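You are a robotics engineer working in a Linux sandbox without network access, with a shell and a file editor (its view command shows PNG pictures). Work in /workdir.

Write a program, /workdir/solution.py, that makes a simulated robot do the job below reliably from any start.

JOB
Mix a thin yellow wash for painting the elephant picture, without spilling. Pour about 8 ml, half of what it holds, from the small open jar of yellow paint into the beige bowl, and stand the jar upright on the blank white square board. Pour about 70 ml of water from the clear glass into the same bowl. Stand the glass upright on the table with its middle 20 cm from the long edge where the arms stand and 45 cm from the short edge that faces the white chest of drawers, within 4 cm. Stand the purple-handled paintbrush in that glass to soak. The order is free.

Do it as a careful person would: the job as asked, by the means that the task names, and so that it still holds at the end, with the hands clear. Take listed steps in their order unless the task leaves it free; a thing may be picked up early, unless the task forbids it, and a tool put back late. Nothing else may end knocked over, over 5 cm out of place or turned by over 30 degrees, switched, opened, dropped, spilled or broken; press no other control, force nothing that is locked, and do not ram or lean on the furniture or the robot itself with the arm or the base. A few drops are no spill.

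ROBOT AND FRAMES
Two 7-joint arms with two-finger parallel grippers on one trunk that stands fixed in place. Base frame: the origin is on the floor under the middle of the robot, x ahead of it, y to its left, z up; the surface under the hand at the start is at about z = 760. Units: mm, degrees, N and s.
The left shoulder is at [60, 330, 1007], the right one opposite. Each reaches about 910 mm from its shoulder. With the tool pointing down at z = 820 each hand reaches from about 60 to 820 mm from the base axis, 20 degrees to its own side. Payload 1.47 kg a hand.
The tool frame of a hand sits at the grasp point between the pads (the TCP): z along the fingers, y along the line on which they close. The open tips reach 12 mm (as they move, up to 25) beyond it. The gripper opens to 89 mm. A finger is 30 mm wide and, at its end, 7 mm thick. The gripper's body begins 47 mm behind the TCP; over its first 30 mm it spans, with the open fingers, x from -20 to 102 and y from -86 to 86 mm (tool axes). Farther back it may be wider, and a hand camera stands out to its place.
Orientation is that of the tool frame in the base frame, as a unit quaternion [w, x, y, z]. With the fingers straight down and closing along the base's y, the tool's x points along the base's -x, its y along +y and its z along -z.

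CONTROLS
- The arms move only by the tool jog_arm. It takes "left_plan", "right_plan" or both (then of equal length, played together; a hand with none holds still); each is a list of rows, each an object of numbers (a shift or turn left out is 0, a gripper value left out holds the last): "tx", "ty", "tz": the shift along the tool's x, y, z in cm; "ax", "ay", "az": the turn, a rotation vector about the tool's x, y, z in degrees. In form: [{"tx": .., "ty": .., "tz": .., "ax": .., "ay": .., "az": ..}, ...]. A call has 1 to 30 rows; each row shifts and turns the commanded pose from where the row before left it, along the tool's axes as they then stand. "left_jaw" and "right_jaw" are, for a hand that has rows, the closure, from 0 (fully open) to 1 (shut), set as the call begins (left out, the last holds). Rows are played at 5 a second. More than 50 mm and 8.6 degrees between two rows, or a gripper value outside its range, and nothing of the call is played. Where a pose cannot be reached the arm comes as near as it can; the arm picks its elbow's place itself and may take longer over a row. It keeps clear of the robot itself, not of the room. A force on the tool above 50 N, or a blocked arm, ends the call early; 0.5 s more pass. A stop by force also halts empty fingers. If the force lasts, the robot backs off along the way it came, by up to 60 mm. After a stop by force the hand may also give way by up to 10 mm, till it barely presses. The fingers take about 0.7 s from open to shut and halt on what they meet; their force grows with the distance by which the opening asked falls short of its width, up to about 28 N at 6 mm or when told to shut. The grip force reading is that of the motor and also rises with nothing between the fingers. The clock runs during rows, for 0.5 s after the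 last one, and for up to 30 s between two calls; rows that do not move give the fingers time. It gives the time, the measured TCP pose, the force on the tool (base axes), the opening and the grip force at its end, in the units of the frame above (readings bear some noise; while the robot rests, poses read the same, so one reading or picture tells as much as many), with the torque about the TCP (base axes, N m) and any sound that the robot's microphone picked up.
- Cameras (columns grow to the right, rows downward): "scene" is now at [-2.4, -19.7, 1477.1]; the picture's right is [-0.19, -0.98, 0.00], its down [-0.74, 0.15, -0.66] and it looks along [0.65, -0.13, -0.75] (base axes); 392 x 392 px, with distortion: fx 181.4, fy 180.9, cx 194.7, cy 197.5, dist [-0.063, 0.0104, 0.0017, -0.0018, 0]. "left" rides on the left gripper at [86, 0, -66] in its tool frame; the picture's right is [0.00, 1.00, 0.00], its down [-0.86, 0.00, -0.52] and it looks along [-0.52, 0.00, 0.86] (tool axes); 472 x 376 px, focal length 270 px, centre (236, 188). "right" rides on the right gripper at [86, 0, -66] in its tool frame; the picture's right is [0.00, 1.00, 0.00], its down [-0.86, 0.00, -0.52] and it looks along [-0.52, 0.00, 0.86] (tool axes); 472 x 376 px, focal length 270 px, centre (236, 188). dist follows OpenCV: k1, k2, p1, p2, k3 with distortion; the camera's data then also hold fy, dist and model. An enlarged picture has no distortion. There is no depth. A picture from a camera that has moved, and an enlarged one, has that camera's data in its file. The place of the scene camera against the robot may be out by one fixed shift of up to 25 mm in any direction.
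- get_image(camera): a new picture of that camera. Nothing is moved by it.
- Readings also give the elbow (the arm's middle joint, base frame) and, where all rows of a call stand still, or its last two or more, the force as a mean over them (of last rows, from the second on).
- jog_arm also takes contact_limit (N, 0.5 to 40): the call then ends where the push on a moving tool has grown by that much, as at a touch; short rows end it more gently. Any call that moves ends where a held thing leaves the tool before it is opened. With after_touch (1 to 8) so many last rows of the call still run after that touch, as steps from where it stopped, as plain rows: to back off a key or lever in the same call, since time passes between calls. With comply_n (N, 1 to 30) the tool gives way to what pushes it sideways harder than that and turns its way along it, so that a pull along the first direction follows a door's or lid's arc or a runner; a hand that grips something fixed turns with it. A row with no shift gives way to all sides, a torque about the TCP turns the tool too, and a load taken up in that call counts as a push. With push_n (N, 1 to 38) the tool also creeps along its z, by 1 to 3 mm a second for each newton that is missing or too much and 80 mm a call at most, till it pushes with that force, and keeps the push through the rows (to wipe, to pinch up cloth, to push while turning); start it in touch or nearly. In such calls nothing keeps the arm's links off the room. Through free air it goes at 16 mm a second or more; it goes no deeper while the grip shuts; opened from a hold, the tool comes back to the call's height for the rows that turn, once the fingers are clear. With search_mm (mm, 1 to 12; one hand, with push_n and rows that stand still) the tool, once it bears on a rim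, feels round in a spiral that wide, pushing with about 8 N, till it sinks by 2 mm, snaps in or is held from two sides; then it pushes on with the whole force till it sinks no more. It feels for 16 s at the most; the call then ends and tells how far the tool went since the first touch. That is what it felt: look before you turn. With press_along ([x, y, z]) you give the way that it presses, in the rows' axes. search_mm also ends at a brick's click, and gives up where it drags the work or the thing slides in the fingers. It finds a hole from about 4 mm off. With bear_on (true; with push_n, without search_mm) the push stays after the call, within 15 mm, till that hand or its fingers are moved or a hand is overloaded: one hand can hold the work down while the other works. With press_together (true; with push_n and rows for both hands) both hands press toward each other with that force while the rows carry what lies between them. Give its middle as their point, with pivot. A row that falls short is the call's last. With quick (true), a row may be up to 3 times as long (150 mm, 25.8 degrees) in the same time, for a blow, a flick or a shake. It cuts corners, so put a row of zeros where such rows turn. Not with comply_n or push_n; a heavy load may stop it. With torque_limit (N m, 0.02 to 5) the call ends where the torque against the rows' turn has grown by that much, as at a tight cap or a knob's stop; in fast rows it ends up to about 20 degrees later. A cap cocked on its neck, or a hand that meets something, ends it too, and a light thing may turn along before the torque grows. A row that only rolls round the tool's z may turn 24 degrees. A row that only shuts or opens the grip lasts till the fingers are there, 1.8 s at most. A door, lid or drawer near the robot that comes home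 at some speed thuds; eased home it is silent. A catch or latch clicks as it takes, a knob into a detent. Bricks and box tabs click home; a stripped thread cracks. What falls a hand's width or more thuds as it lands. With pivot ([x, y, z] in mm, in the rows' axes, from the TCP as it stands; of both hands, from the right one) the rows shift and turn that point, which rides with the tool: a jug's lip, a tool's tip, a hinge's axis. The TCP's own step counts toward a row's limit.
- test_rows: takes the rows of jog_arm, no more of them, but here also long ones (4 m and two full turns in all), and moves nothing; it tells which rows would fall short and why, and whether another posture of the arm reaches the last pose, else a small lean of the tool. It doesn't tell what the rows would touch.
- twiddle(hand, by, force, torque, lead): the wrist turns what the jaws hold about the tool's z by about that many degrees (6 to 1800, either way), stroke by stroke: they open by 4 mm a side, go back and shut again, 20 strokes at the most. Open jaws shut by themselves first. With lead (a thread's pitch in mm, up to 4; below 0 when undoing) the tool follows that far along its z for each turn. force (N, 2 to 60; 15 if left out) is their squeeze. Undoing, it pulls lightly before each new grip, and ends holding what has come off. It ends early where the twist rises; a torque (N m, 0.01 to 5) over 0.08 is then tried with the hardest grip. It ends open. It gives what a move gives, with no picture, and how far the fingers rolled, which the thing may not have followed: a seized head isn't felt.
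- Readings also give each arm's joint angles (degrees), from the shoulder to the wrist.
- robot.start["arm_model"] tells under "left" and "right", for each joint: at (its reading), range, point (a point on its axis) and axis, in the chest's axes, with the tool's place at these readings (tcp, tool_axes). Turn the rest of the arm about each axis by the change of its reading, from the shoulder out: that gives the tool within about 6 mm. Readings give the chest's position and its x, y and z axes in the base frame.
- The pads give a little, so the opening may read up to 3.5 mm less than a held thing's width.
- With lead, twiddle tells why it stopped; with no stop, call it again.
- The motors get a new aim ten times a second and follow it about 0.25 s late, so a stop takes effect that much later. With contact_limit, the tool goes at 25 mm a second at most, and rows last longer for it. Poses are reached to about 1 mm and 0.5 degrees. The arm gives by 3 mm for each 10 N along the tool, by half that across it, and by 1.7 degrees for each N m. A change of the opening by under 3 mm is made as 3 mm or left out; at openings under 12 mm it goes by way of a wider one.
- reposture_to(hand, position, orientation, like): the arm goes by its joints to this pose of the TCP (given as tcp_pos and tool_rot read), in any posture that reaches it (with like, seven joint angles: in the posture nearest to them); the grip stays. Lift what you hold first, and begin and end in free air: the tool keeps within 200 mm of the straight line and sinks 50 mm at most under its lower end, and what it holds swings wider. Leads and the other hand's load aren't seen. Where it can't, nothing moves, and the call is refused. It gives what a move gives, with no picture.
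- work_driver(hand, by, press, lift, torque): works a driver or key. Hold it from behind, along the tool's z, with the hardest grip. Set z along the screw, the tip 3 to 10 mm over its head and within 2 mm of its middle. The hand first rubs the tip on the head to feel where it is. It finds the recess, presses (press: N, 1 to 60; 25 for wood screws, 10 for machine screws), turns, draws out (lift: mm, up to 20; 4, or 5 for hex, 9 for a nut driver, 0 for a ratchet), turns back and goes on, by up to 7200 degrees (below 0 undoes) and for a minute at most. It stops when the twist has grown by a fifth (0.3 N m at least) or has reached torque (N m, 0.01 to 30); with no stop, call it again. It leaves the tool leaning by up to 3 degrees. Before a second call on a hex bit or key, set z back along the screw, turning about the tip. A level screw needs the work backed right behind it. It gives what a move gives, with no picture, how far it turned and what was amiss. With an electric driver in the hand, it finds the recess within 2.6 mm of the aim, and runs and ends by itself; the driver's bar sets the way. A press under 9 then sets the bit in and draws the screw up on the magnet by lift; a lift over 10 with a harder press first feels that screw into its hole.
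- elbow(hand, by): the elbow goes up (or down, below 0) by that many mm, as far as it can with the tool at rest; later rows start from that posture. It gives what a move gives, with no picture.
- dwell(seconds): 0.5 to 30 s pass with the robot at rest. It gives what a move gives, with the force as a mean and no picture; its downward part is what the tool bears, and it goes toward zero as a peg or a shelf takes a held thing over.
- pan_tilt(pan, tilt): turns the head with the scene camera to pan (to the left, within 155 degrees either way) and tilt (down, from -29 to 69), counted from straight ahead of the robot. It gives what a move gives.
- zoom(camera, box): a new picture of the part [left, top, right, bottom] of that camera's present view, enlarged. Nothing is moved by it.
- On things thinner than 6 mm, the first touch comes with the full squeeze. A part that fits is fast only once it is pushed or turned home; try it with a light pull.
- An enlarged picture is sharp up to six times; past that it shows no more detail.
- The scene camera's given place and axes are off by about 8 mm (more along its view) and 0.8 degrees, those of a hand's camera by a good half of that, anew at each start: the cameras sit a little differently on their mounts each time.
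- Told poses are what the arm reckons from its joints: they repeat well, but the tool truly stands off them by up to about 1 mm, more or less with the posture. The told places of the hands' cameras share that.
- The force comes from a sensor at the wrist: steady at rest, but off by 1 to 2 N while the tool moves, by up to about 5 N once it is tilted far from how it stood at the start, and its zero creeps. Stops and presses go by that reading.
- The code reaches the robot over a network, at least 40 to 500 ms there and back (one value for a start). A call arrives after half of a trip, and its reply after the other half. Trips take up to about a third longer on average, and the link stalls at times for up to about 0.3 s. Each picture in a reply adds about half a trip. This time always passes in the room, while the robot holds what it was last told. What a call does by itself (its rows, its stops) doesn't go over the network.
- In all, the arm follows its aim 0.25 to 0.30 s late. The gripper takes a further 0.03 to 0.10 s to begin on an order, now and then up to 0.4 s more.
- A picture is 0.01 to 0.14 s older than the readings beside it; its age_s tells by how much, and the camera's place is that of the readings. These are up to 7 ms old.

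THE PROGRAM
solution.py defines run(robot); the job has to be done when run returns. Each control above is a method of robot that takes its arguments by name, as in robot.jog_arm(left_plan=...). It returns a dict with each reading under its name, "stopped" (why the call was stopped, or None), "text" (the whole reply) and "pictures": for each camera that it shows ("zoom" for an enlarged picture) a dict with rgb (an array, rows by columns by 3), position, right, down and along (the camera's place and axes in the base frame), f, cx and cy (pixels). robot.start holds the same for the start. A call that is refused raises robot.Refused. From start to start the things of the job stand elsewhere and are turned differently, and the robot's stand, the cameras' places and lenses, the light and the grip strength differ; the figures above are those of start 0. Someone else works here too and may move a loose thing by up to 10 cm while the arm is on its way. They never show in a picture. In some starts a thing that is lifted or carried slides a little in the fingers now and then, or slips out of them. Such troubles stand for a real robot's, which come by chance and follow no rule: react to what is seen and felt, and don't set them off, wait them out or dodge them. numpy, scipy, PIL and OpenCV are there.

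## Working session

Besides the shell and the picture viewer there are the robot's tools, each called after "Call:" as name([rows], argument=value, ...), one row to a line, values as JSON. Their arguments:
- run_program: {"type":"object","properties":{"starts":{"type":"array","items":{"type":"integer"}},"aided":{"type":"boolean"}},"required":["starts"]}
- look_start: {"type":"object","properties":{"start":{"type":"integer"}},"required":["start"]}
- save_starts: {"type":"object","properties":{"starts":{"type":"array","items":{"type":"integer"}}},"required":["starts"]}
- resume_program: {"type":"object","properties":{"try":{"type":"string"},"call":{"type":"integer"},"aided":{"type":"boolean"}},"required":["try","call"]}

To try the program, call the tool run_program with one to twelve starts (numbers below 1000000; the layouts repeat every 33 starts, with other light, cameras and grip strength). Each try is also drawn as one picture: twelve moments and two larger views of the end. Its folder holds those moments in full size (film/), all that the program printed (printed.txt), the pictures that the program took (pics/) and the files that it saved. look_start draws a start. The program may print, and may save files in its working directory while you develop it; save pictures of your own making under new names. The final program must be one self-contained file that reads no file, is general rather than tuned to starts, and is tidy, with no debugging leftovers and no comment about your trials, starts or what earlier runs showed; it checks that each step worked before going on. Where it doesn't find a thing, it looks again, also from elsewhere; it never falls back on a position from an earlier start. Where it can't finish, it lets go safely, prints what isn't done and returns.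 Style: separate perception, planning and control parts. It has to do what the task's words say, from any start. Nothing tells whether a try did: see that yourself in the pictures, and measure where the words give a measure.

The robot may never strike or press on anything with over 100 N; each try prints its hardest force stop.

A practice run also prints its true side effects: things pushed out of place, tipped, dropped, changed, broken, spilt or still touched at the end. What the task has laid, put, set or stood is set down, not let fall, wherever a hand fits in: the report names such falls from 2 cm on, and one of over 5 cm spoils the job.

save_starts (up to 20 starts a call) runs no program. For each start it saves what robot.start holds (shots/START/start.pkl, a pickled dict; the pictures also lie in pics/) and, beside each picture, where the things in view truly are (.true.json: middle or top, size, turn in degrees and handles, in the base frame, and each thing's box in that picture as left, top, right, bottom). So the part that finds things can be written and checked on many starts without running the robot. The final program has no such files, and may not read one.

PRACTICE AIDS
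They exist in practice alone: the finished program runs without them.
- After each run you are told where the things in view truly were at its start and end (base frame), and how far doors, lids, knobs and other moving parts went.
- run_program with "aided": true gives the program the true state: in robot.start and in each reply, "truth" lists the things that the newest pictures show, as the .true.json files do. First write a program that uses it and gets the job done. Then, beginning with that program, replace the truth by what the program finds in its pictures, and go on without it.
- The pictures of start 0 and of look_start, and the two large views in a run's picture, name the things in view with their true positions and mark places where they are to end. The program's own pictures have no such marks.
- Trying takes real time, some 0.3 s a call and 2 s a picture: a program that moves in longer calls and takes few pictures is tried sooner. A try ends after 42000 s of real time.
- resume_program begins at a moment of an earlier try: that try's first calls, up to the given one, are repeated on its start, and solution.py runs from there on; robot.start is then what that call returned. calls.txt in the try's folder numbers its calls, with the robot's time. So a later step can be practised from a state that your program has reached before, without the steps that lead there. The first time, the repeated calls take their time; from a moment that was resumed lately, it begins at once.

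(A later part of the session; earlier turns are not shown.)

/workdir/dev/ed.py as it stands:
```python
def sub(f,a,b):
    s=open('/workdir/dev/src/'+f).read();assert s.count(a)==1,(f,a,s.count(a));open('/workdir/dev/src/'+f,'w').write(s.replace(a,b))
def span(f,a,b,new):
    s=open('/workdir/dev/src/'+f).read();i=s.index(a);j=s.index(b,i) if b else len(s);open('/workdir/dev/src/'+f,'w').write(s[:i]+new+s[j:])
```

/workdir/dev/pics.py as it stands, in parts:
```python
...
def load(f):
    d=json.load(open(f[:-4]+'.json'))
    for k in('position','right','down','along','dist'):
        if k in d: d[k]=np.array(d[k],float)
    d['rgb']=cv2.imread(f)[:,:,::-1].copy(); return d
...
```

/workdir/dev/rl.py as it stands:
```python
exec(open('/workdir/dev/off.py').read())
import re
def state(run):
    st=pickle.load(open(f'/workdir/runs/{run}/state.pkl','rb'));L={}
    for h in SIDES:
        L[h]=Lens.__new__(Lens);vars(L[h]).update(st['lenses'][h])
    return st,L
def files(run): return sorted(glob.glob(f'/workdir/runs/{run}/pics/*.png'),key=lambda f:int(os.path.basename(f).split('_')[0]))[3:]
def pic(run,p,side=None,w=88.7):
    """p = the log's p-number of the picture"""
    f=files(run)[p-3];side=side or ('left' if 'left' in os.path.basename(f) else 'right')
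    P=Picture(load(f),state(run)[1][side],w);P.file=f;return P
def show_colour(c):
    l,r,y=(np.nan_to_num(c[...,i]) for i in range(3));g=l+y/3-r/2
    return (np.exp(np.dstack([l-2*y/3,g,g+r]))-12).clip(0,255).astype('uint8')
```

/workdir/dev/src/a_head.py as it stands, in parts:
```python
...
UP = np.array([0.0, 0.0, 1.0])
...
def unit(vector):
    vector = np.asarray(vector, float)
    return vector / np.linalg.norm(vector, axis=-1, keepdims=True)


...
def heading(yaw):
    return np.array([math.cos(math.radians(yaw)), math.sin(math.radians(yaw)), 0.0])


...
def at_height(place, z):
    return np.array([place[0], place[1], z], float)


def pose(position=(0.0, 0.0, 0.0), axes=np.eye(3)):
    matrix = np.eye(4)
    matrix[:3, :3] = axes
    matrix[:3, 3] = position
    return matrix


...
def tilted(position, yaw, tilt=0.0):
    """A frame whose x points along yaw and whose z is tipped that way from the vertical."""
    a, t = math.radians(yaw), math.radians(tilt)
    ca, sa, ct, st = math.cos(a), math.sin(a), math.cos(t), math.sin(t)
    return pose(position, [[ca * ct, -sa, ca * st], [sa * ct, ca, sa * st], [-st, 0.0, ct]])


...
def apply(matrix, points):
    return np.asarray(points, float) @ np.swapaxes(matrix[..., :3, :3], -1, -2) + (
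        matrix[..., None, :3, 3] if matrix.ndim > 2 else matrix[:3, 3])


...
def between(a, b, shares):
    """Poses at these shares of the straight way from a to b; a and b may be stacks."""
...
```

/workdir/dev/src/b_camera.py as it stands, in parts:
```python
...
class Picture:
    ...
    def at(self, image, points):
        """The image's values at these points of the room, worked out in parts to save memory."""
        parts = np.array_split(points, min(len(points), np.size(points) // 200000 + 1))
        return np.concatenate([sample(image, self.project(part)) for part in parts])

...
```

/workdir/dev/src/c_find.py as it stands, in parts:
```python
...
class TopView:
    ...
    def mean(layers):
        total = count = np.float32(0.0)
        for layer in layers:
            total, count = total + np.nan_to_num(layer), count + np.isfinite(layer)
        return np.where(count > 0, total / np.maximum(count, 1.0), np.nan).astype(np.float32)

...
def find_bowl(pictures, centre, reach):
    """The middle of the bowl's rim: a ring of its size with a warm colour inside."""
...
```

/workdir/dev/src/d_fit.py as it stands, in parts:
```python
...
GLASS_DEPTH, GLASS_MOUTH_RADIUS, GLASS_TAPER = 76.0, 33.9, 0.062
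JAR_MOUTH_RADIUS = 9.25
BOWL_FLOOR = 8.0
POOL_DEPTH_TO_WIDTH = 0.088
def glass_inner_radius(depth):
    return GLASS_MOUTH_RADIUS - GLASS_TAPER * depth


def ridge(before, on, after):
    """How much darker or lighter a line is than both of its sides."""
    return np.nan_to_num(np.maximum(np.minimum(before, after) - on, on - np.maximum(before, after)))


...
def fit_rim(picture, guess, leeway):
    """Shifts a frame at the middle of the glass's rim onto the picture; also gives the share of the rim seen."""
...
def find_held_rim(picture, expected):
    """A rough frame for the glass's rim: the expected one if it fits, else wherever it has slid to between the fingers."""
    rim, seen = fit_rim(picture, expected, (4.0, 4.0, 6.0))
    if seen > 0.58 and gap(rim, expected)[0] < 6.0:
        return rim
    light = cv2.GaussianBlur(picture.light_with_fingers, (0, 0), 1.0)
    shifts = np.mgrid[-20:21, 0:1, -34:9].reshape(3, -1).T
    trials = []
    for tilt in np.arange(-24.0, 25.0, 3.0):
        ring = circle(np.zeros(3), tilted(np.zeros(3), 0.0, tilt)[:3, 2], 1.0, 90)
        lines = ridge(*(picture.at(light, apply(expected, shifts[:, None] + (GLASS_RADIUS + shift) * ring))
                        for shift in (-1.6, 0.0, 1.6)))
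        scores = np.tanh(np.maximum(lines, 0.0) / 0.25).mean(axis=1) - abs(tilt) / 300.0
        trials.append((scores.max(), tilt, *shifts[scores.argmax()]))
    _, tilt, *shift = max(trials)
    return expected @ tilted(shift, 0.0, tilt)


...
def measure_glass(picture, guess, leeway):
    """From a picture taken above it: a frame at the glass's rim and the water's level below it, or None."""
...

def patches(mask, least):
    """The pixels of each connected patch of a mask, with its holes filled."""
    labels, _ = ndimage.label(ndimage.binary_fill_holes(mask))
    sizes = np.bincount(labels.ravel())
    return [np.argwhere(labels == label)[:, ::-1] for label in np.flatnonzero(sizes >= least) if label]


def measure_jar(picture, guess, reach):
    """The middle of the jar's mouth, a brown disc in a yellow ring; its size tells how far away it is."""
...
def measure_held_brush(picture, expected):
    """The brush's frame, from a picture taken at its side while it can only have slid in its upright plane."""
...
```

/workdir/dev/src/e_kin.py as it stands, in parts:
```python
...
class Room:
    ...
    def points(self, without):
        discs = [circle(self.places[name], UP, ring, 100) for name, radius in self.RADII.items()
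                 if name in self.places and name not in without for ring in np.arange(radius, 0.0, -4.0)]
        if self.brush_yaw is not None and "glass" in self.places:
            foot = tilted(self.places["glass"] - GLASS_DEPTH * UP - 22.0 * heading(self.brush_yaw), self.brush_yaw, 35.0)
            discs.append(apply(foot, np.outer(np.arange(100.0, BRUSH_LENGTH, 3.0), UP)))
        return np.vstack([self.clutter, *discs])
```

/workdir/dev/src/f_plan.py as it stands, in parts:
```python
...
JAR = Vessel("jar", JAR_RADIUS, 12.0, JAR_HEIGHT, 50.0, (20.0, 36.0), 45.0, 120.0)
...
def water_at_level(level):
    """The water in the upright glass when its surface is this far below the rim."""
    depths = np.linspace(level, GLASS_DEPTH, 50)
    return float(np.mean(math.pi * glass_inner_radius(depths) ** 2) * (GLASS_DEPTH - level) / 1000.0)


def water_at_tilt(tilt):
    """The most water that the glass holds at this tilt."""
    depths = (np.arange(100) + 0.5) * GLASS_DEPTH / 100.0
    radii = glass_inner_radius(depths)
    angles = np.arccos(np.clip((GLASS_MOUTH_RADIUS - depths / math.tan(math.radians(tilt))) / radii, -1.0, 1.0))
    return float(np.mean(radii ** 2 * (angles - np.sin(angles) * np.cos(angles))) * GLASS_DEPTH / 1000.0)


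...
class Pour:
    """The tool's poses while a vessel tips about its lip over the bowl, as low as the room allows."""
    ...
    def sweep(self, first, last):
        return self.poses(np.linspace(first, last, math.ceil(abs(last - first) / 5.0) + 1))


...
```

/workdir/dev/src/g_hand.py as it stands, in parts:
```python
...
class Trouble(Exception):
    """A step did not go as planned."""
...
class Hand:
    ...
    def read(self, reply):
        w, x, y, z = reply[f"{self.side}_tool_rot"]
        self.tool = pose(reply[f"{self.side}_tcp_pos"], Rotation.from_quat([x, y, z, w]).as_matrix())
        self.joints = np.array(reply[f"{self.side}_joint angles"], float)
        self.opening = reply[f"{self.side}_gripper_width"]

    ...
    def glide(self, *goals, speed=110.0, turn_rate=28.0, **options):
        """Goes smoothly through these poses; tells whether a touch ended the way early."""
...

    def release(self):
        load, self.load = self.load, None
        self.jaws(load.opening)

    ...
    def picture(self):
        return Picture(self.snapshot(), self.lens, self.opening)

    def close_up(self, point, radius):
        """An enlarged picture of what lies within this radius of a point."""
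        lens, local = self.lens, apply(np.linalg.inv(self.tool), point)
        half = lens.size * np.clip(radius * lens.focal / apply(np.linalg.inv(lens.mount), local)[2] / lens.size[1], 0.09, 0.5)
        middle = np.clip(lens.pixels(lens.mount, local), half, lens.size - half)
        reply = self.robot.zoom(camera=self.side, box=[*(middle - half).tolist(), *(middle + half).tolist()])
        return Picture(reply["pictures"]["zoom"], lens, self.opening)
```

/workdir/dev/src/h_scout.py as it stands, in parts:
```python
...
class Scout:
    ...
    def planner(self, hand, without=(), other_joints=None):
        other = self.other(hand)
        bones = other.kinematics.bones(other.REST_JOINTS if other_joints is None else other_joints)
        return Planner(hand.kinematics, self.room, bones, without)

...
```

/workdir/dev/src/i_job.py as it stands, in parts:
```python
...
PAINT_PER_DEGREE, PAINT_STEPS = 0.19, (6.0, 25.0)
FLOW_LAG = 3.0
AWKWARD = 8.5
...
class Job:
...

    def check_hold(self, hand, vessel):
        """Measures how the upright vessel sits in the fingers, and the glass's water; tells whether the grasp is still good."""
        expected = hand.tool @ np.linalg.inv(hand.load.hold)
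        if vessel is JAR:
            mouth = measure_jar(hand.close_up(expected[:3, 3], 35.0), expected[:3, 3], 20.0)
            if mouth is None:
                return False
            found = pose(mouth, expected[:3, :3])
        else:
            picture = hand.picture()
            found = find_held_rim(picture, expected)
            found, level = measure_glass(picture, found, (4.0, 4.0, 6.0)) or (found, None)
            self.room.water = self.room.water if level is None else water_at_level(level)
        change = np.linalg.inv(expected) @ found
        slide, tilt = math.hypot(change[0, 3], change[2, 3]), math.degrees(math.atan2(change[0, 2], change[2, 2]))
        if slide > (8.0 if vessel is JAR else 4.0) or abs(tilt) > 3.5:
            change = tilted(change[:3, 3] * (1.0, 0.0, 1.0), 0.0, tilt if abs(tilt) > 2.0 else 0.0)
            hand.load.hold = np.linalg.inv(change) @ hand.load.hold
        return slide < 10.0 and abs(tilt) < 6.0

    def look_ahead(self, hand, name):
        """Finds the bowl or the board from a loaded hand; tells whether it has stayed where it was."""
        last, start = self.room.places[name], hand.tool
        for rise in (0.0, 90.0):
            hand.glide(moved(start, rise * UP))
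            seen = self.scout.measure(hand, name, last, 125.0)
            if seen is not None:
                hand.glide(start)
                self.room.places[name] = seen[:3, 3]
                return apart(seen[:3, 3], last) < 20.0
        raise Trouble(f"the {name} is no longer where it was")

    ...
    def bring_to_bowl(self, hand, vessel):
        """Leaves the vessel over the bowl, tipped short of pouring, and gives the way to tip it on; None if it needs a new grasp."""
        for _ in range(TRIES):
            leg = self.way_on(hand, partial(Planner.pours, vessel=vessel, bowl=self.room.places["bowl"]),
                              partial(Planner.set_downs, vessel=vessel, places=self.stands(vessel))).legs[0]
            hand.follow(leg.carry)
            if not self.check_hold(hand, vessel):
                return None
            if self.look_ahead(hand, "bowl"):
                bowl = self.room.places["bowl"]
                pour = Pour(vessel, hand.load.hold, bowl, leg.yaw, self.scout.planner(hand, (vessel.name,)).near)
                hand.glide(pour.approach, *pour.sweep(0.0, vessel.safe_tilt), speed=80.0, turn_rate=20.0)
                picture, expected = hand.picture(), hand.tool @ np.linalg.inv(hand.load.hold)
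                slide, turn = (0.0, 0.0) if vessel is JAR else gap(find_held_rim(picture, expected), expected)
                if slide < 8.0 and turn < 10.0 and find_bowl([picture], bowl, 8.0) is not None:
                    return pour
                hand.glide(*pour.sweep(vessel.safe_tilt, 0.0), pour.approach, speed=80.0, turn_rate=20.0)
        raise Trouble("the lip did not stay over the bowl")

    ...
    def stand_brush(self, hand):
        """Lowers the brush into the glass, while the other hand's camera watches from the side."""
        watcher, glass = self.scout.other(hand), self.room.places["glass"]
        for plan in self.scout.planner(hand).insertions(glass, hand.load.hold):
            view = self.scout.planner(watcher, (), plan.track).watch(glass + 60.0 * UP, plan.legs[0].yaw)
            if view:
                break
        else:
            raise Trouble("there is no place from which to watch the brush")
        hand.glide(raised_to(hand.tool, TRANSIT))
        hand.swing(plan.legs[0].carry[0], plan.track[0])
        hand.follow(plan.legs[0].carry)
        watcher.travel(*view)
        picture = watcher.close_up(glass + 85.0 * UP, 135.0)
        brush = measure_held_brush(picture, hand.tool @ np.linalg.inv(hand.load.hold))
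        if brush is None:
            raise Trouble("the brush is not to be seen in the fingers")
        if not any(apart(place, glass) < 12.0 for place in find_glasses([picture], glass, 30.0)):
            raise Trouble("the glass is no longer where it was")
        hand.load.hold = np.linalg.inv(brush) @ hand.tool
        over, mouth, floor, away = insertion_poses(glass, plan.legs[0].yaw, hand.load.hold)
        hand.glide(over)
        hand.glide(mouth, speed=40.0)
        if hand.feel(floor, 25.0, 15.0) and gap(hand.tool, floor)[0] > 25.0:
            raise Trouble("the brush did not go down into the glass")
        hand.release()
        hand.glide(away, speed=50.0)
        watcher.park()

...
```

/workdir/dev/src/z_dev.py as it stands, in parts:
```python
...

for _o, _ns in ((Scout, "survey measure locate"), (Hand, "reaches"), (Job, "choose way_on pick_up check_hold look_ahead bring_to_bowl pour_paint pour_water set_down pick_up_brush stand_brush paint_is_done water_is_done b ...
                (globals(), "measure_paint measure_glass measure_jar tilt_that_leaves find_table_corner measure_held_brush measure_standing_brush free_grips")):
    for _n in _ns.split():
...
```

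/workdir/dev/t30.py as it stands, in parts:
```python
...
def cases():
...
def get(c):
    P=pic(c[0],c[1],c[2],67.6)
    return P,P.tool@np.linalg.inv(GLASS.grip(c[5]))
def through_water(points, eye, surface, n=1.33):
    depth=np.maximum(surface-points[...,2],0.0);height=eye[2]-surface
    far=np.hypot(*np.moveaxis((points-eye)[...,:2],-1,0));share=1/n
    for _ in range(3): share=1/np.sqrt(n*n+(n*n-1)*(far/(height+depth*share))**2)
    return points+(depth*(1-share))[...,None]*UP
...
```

View /workdir/pics/m.png

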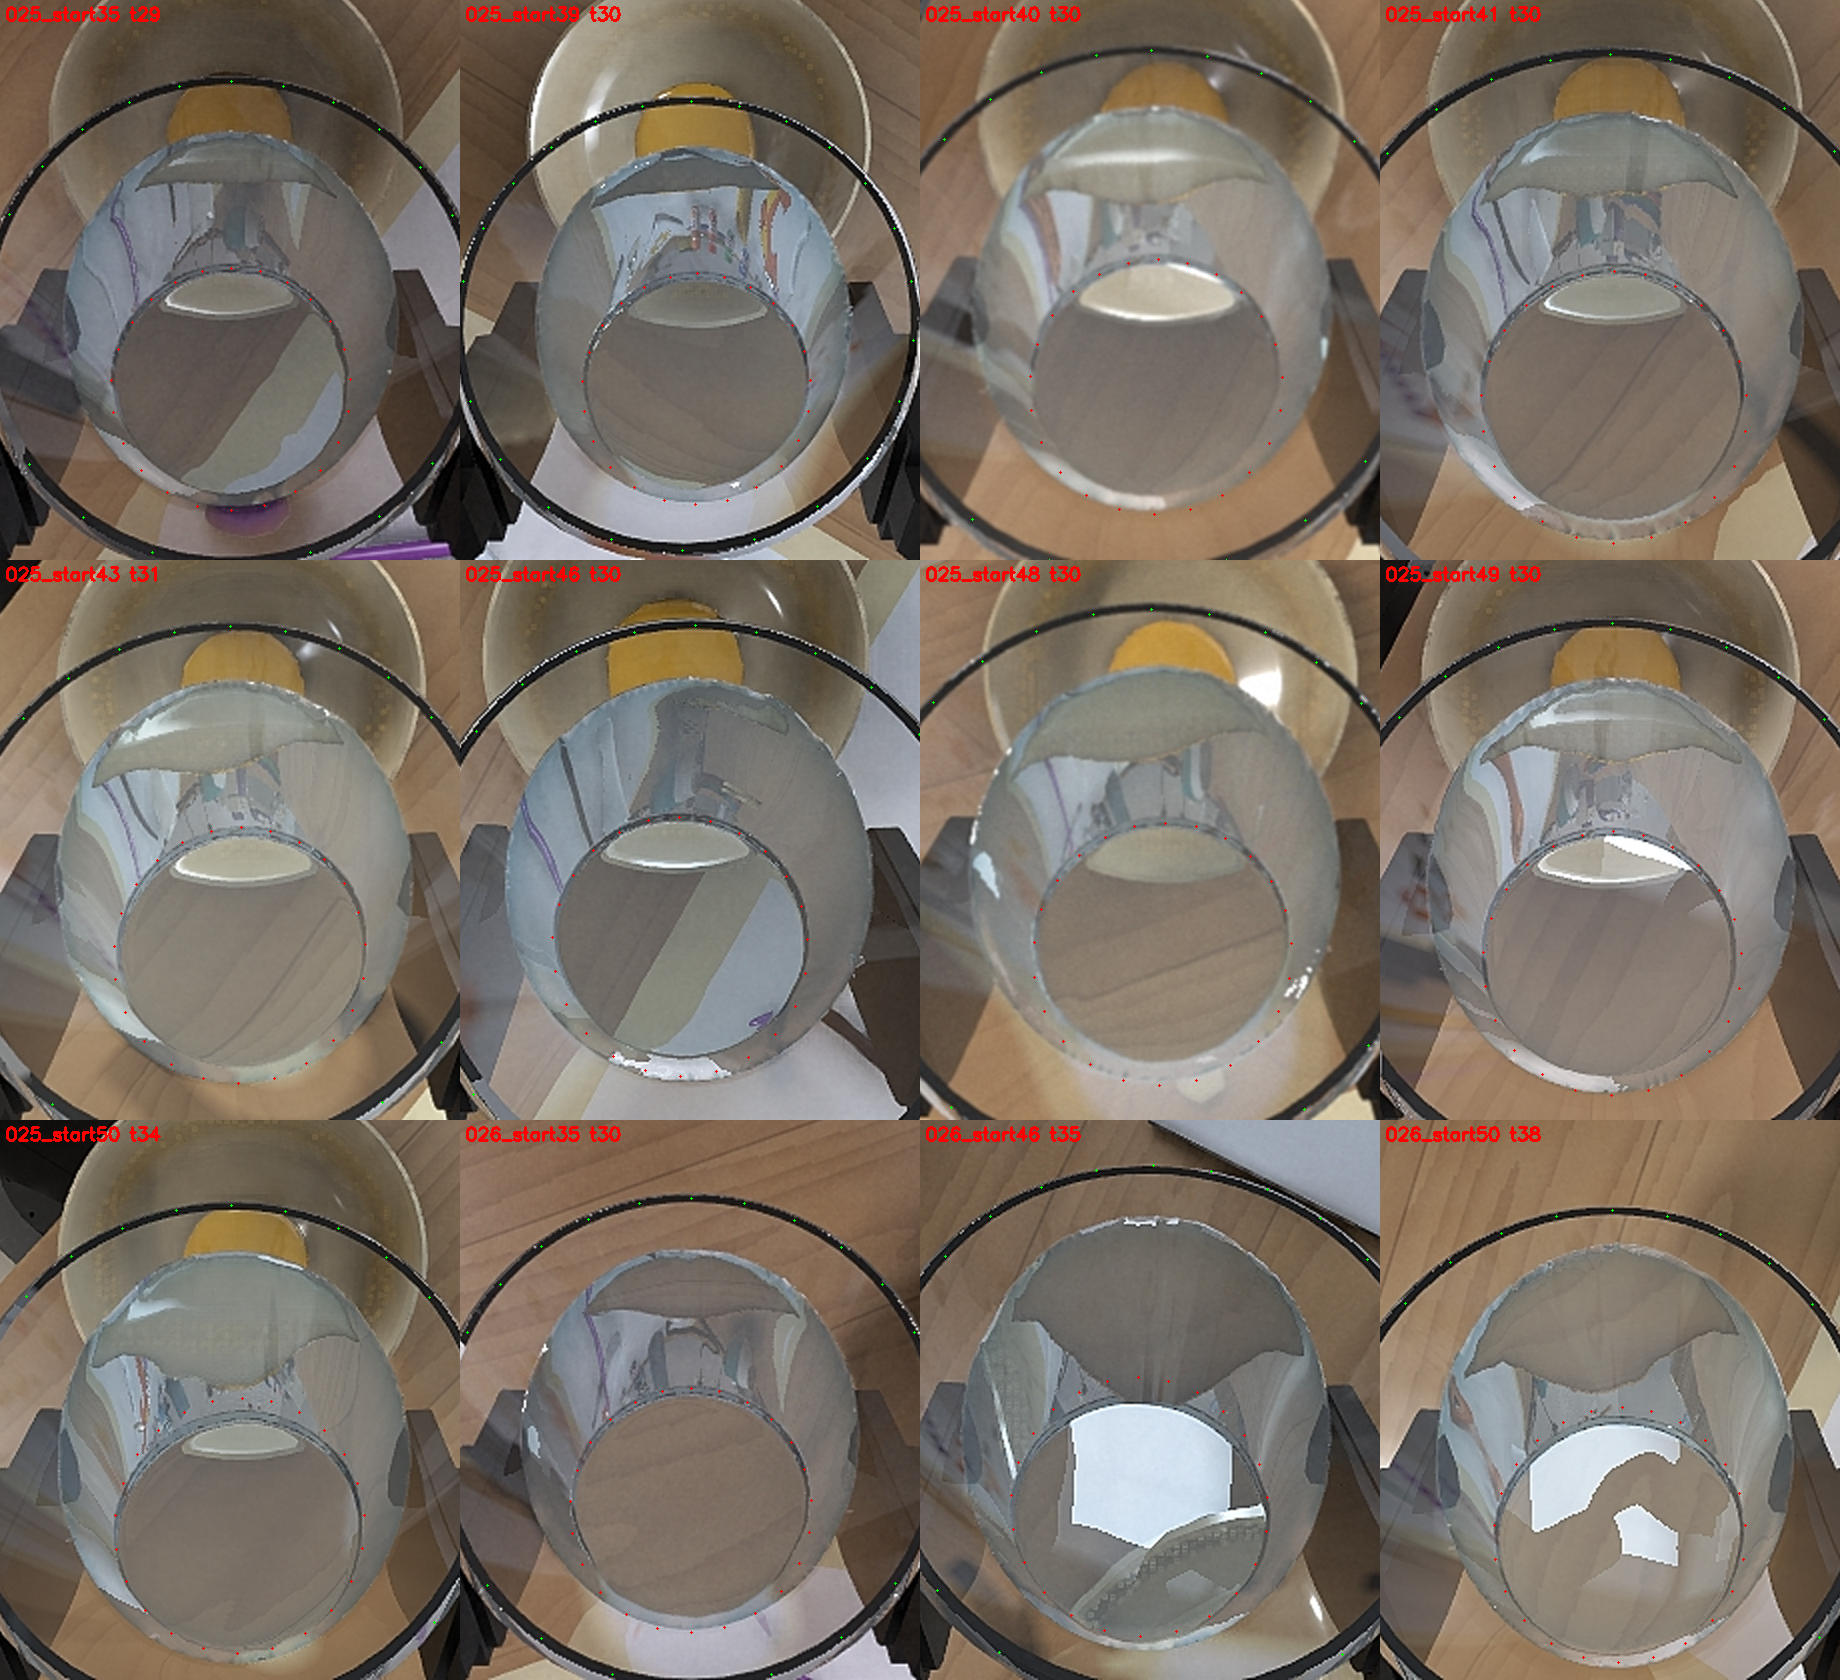

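```bash
cd /workdir && cat > dev/t32.py <<'EOF'
__name__='x'
exec(open('/workdir/dev/t30.py').read())
def fit_turn(picture, guess, level, R=29.4, X=0.4, arc=80, w=1.3):
    light = cv2.GaussianBlur(picture.light_with_fingers, (0, 0), 0.8)
    front = np.array([heading(yaw) for yaw in np.linspace(-arc, arc, 41)])
    trials=[]
    ends=[fit_rim(picture, guess@tilted(np.zeros(3),0,t),(4,4,6))[0] for t in (-10.0,0.0,10.0)]
    for turn in np.arange(-10,10.1,0.5):
        rim=between(ends[1],ends[2 if turn>0 else 0],[abs(turn)/10])[0]
        surface=apply(rim,(0,0,-level))[2]
        line=ridge(*(picture.at(light,through_water(apply(rim,(R+s)*front+(X,0,-76)),picture.eye,surface)) for s in (-w,0,w)))
        trials.append((np.tanh(np.maximum(line,0)/0.1).mean(),turn,rim))
    return trials
C=cases();o=[]
for c in C:
    if c[:2] in (('025_start39',45),('024_start49',148)): continue
    P,E=get(c);T=fit_turn(P,E,c[6]);s,t,rim=max(T,key=lambda x:x[0])
    second=max(x[0] for x in T if abs(x[1]-t)>2)
    signed=math.degrees(math.atan2(rim[:3,2]@unit(at_height(P.tool[:3,0] if c[7]=='b' else P.tool[:3,2],0)),rim[2,2]))
    o.append((c[7]=='b',c[6],c[4],signed,s))
    print(c[0][1:],c[1],'true',c[4],'est %.1f turn %.1f sc %.2f/%.2f'%(signed,t,s,second), '***' if abs(abs(signed)-c[4])>1.4 else '')
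o=np.array(o)
for nm,m in (('tilt',o[:,0]==1),('up',(o[:,0]==0)&(o[:,1]<40)),('low',(o[:,0]==0)&(o[:,1]>40))):
    e=o[m,3]-o[m,2];print(nm,e.mean().round(2),e.std().round(2))
EOF
time python3 dev/t32.py
```

```text
21_start100 46 true 30 est 29.0 turn -1.0 sc 0.42/0.25 
21_start42 156 true 31 est 31.2 turn 1.5 sc 0.27/0.13 
21_start51 46 true 29 est 27.7 turn -10.0 sc 0.30/0.15 
21_start64 46 true 30 est 28.9 turn -1.0 sc 0.52/0.13 
24_start100 46 true 30 est 30.3 turn 0.0 sc 0.35/0.18 
24_start36 46 true 30 est 29.6 turn -0.5 sc 0.45/0.20 
24_start38 46 true 30 est 29.5 turn -0.5 sc 0.51/0.12 
24_start42 55 true 30 est 29.3 turn -0.5 sc 0.44/0.13 
24_start47 49 true 33 est 34.5 turn 4.5 sc 0.23/0.13 ***
24_start54 46 true 30 est 30.2 turn 0.0 sc 0.34/0.16 
24_start62 46 true 30 est 28.3 turn -1.5 sc 0.56/0.14 ***
24_start63 46 true 30 est 29.8 turn 0.0 sc 0.31/0.10 
24_start65 317 true 30 est 28.6 turn -1.0 sc 0.44/0.09 
25_start35 44 true 0 est -0.4 turn -0.5 sc 0.79/0.12 
25_start35 46 true 29 est 29.1 turn -0.5 sc 0.48/0.24 
25_start35 47 true 0 est -0.2 turn -0.5 sc 0.81/0.25 
25_start35 48 true 1 est -0.1 turn 0.0 sc 0.89/0.40 
25_start39 44 true 0 est 0.1 turn 0.0 sc 0.76/0.13 
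25_start39 48 true 0 est -0.2 turn 0.0 sc 0.94/0.15 
25_start39 50 true 30 est 30.0 turn 0.0 sc 0.38/0.18 
25_start39 51 true 0 est -0.0 turn 0.0 sc 0.94/0.21 
25_start39 52 true 1 est -0.3 turn 0.0 sc 0.85/0.20 
25_start40 44 true 0 est -0.1 turn 0.0 sc 0.46/0.07 
25_start40 46 true 30 est 29.5 turn -0.5 sc 0.35/0.12 
25_start40 47 true 0 est 0.0 turn 0.0 sc 0.42/0.27 
25_start40 48 true 0 est -0.8 turn -0.5 sc 0.80/0.36 
25_start41 44 true 0 est -0.1 turn 0.0 sc 0.44/0.13 
25_start41 46 true 30 est 29.5 turn -0.5 sc 0.49/0.25 
25_start41 47 true 0 est -0.6 turn -0.5 sc 0.47/0.22 
25_start41 48 true 0 est -0.3 turn -0.5 sc 0.78/0.43 
25_start43 44 true 1 est 0.5 turn 0.5 sc 0.30/0.13 
25_start43 46 true 31 est 29.8 turn 0.0 sc 0.30/0.15 
25_start43 47 true 1 est -1.7 turn -1.5 sc 0.34/0.13 
25_start43 48 true 1 est 0.8 turn 0.5 sc 0.46/0.39 
25_start46 44 true 0 est -0.8 turn -0.5 sc 0.87/0.25 
25_start46 46 true 30 est 29.5 turn -0.5 sc 0.78/0.15 
25_start46 47 true 0 est -0.7 turn -0.5 sc 0.87/0.23 
25_start46 48 true 0 est 0.0 turn 0.0 sc 0.77/0.40 
25_start48 44 true 0 est -0.5 turn -0.5 sc 0.79/0.15 
25_start48 46 true 30 est 30.2 turn 0.0 sc 0.36/0.11 
25_start48 47 true 0 est -1.2 turn -1.0 sc 0.76/0.28 
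25_start48 48 true 0 est -0.7 turn -0.5 sc 0.75/0.31 
25_start49 48 true 1 est 0.5 turn 0.5 sc 0.52/0.14 
25_start49 50 true 30 est 30.2 turn 0.0 sc 0.35/0.25 
25_start49 51 true 2 est -1.8 turn -2.0 sc 0.50/0.36 
25_start49 52 true 1 est 0.9 turn 1.0 sc 0.95/0.38 
25_start50 44 true 1 est 1.1 turn 1.5 sc 0.74/0.11 
25_start50 46 true 34 est 34.2 turn 4.5 sc 0.38/0.15 
25_start50 47 true 2 est 1.0 turn 1.0 sc 0.82/0.38 
25_start50 48 true 2 est 1.4 turn 1.5 sc 0.89/0.35 
26_start35 34 true 0 est 0.5 turn 0.5 sc 0.92/0.16 
26_start35 36 true 30 est 30.1 turn 0.0 sc 0.43/0.19 
26_start35 37 true 0 est 0.4 turn 0.5 sc 0.91/0.20 
26_start35 38 true 0 est 0.4 turn 0.5 sc 0.88/0.39 
26_start46 34 true 5 est 4.0 turn 4.0 sc 0.78/0.12 
26_start46 36 true 35 est 34.2 turn 4.0 sc 0.27/0.13 
26_start46 37 true 2 est 2.0 turn 2.0 sc 0.78/0.24 
26_start46 38 true 2 est 1.7 turn 2.0 sc 0.72/0.23 
26_start50 34 true 0 est -0.7 turn -0.5 sc 0.94/0.12 
26_start50 36 true 38 est 36.6 turn 2.5 sc 0.51/0.18 ***
26_start50 37 true 5 est 4.3 turn 0.0 sc 0.92/0.61 
26_start50 38 true 4 est 4.1 turn 0.0 sc 0.74/0.53 
tilt -0.4 0.72
up -0.32 0.41
low -0.64 0.93
real	0m4.699s
user	0m4.826s
sys	0m0.056s
```

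```bash
cd /workdir && cp -r dev/src dev/src_ctx5 && cat > /tmp/e.py <<'EOF'
exec(open('dev/ed.py').read())
sub('d_fit.py','''JAR_MOUTH_RADIUS = 9.25
''','''WATER_INDEX = 1.33
JAR_MOUTH_RADIUS = 9.25
''')
sub('d_fit.py','''def patches(mask, least):''','''def refracted(points, eye, surface):
    """Where points under a level water surface seem to be from the eye."""
    depths = np.maximum(surface - points[:, 2], 0.0)
    spans, share = np.linalg.norm((points - eye)[:, :2], axis=1), 1.0 / WATER_INDEX
    for _ in range(3):
        slopes = spans / (eye[2] - surface + depths * share)
        share = 1.0 / np.sqrt(WATER_INDEX ** 2 + (WATER_INDEX ** 2 - 1.0) * slopes ** 2)
    return points + np.outer(depths * (1.0 - share), UP)


def fit_turn(picture, guess, level):
    """The held glass's frame, turned between the fingers until the far edge of its floor fits; the guess if none shows."""
    light = cv2.GaussianBlur(picture.light_with_fingers, (0, 0), 0.8)
    arc = np.array([heading(yaw) for yaw in np.linspace(-80.0, 80.0, 41)])
    radius = glass_inner_radius(GLASS_DEPTH) + 0.5

    def score(rim):
        surface = apply(rim, -level * UP)[2]
        edges = (apply(rim, (radius + shift) * arc - GLASS_DEPTH * UP) for shift in (-1.3, 0.0, 1.3))
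        line = ridge(*(picture.at(light, refracted(edge, picture.eye, surface)) for edge in edges))
        return np.tanh(np.maximum(line, 0.0) / 0.1).mean()

    back, middle, forward = (fit_rim(picture, guess @ tilted(np.zeros(3), 0.0, turn), HELD_LEEWAY)[0]
                             for turn in (-10.0, 0.0, 10.0))
    shares = np.linspace(0.0, 1.0, 21)
    best = max([*between(middle, back, shares), *between(middle, forward, shares)], key=score)
    return best if score(best) > 0.2 else guess


def patches(mask, least):''')
sub('d_fit.py','''WATER_INDEX = 1.33
''','''HELD_LEEWAY = (4.0, 4.0, 6.0)
WATER_INDEX = 1.33
''')
sub('d_fit.py','rim, seen = fit_rim(picture, expected, (4.0, 4.0, 6.0))','rim, seen = fit_rim(picture, expected, HELD_LEEWAY)')
sub('f_plan.py','''def water_at_tilt(tilt):''','''def level_of(water):
    levels = np.linspace(GLASS_DEPTH, 0.0, 20)
    return float(np.interp(water, [water_at_level(level) for level in levels], levels))


def water_at_tilt(tilt):''')
sub('g_hand.py','''    def release(self):''','''    def held(self):
        """The frame at which the load is expected."""
        return self.tool @ np.linalg.inv(self.load.hold)

    def note_slide(self, found, least):
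        """Takes note that the load is seen at this frame; tells whether it has stayed near enough for the grasp to be good."""
        change = np.linalg.inv(self.held()) @ found
        slide, turn = math.hypot(change[0, 3], change[2, 3]), math.degrees(math.atan2(change[0, 2], change[2, 2]))
        if slide > least or abs(turn) > 1.8:
            self.load.hold = np.linalg.inv(tilted(change[:3, 3] * (1.0, 0.0, 1.0), 0.0, turn)) @ self.load.hold
        return slide < 10.0 and abs(turn) < 7.0

    def release(self):''')
span('i_job.py','    def check_hold(self, hand, vessel):','    def look_ahead(','''    def check_hold(self, hand, vessel):
        """Measures how the upright vessel sits in the fingers, and the glass's water; tells whether the grasp is still good."""
        expected = hand.held()
        if vessel is JAR:
            mouth = measure_jar(hand.close_up(expected[:3, 3], 35.0), expected[:3, 3], 20.0)
            return mouth is not None and hand.note_slide(pose(mouth, expected[:3, :3]), 8.0)
        picture = hand.picture()
        rim = find_held_rim(picture, expected)
        found = measure_glass(picture, rim, HELD_LEEWAY)
        if found:
            self.room.water = water_at_level(found[1])
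        return self.check_turn(hand, picture, rim)

    def check_turn(self, hand, picture, rim):
        return hand.note_slide(fit_turn(picture, rim, level_of(self.room.water)), 4.0)

''')
span('i_job.py','''                bowl = self.room.places["bowl"]
                pour = Pour(''','        raise Trouble("the lip did not stay','''                bowl, relief = self.room.places["bowl"], self.scout.planner(hand, (vessel.name,)).near
                pour = Pour(vessel, hand.load.hold, bowl, leg.yaw, relief)
                hand.glide(pour.approach, *pour.sweep(0.0, vessel.safe_tilt), speed=80.0, turn_rate=20.0)
                picture = hand.picture()
                holds = vessel is JAR or self.check_turn(hand, picture, find_held_rim(picture, hand.held()))
                if holds and find_bowl([picture], bowl, 8.0) is not None:
                    return Pour(vessel, hand.load.hold, bowl, leg.yaw, relief)
                hand.glide(*pour.sweep(vessel.safe_tilt, 0.0), pour.approach, speed=80.0, turn_rate=20.0)
                if not holds:
                    return None
''')
sub('i_job.py','measure_held_brush(picture, hand.tool @ np.linalg.inv(hand.load.hold))','measure_held_brush(picture, hand.held())')
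sub('i_job.py','FLOW_LAG = 3.0','FLOW_LAG = 3.5')
sub('z_dev.py','(Hand, "reaches")','(Hand, "reaches note_slide")')
sub('z_dev.py','measure_paint measure_glass','measure_paint fit_turn measure_glass')
EOF
python3 /tmp/e.py && dev/build.sh dev && cat > dev/t33.py <<'EOF'
__name__='x'
exec(open('/workdir/dev/t30.py').read())
C=cases();o=[]
for c in C:
    if c[:2] in (('025_start39',45),) or c[0]=='021_start51': continue
    P,E=get(c);rim=fit_turn(P,find_held_rim(P,E),level_of(water_at_level(c[6])))
    signed=math.degrees(math.atan2(rim[:3,2]@unit(at_height(P.tool[:3,0] if c[7]=='b' else P.tool[:3,2],0)),rim[2,2]))
    o.append((c[7]=='b',c[6],c[4],signed))
    if abs(abs(signed)-c[4])>1.2: print(c[0][1:],c[1],'true',c[4],'est %.1f'%signed,(np.linalg.inv(E)@rim)[:3,3])
o=np.array(o)
for nm,m in (('tilt',o[:,0]==1),('up',(o[:,0]==0)&(o[:,1]<40)),('low',(o[:,0]==0)&(o[:,1]>40))):
    e=o[m,3]-o[m,2];print(nm,e.mean().round(2),e.std().round(2))
EOF
python3 dev/t33.py; cat dev/src/e_kin.py | sed -n 95,170p
```

```text
1949 solution.py
24_start47 49 true 33 est 34.5 [ 3.56 -0.29  1.16]
24_start62 46 true 30 est 28.3 [-0.76 -0.03  0.07]
24_start65 317 true 30 est 28.6 [-1.7   0.11  0.41]
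tilt -0.27 0.74
up -0.36 0.45
low -0.66 1.01
    """Points on the faces of a box."""
    lines = [np.linspace(low, high, math.ceil(abs(high - low) / spacing) + 1) for low, high in (xs, ys, zs)]
    points = np.stack(np.meshgrid(*lines, indexing="ij"), axis=-1)
    faces = np.ones(points.shape[:3], bool)
    faces[1:-1, 1:-1, 1:-1] = False
    return points[faces]


@lru_cache
def gripper_points(opening):
    """The outside of the gripper, its camera and its wrist, in the tool's frame."""
    pad, tip = opening / 2.0, fingertip(opening)
    knuckle = max(pad + 42.0, 60.0)
    finger = np.vstack([box_points((-15.0, 16.0), (pad, pad + 8.0), (tip - 15.0, tip), 11.0),
                        box_points((-15.0, 16.0), (pad, pad + 20.0), (tip - 45.0, tip - 30.0), 16.0)])
    return np.vstack([finger, finger * (1.0, -1.0, 1.0),
                      box_points((-20.0, 20.0), (-knuckle, knuckle), (-77.0, -47.0), 21.0),
                      box_points((40.0, 102.0), (-45.0, 45.0), (-95.0, -47.0), 24.0),
                      box_points((-38.0, 38.0), (-60.0, 60.0), (-150.0, -95.0), 28.0),
                      box_points((-45.0, 45.0), (-45.0, 45.0), (-280.0, -175.0), 35.0)])


class Relief:
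    """The heights of all that stands on the table, grown by a margin."""

    STEP, ORIGIN, CELLS = 4.0, np.array([0.0, -1000.0]), np.array([350, 500])

    def __init__(self, points, margin):
        heights = np.zeros(self.CELLS, np.float32)
        np.maximum.at(heights, self.cells(points), points[:, 2])
        offsets = self.STEP * np.arange(-(margin // self.STEP), margin // self.STEP + 1)
        squares = margin ** 2 - offsets ** 2 - offsets[:, None] ** 2
        grown = ndimage.grey_dilation(heights, footprint=squares >= 0, structure=np.sqrt(np.abs(squares)))
        self.heights = np.maximum(grown, TABLE + 2.0)

    def cells(self, points):
        cells = np.clip(np.rint((points[..., :2] - self.ORIGIN) / self.STEP), 0, self.CELLS - 1).astype(int)
        return cells[..., 0], cells[..., 1]

    def shortfall(self, tools, shape):
        """How far each of these poses has to rise for a shape, given in its frame, to be clear."""
        points = apply(np.array(tools), shape)
        return np.maximum(0.0, (self.heights[self.cells(points)] - points[..., 2]).max(axis=-1))


class Room:
    """What is known of the table: the places of the job's things, and raised points for all else."""

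    RADII = {"jar": JAR_RADIUS, "glass": GLASS_RADIUS + 2.0, "bowl": BOWL_RADIUS + 2.0}

    def __init__(self):
        self.clutter = np.empty((0, 3))
        self.places = {}
        self.glass_goal = None
        self.water = None
        self.brush_grips = []
        self.brush_yaw = None

    def forget(self, places, radius, top):
        """Drops the raised points around these places, which belong to one of the job's things."""
        distances = cKDTree(np.array(places)[:, :2]).query(self.clutter[:, :2])[0]
        self.clutter = self.clutter[(distances > radius) | (self.clutter[:, 2] > top)]

    def set_clutter(self, points):
        self.clutter = points
        for name, radius in self.RADII.items():
            if name in self.places:
                self.forget([self.places[name]], radius + 15.0, self.places[name][2] + 15.0)

    def points(self, without):
        discs = [circle(self.places[name], UP, ring, 100) for name, radius in self.RADII.items()
                 if name in self.places and name not in without for ring in np.arange(radius, 0.0, -4.0)]
        if self.brush_yaw is not None and "glass" in self.places:
            foot = tilted(self.places["glass"] - GLASS_DEPTH * UP - 22.0 * heading(self.brush_yaw), self.brush_yaw, 35.0)
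            discs.append(apply(foot, np.outer(np.arange(100.0, BRUSH_LENGTH, 3.0), UP)))
        return np.vstack([self.clutter, *discs])
```

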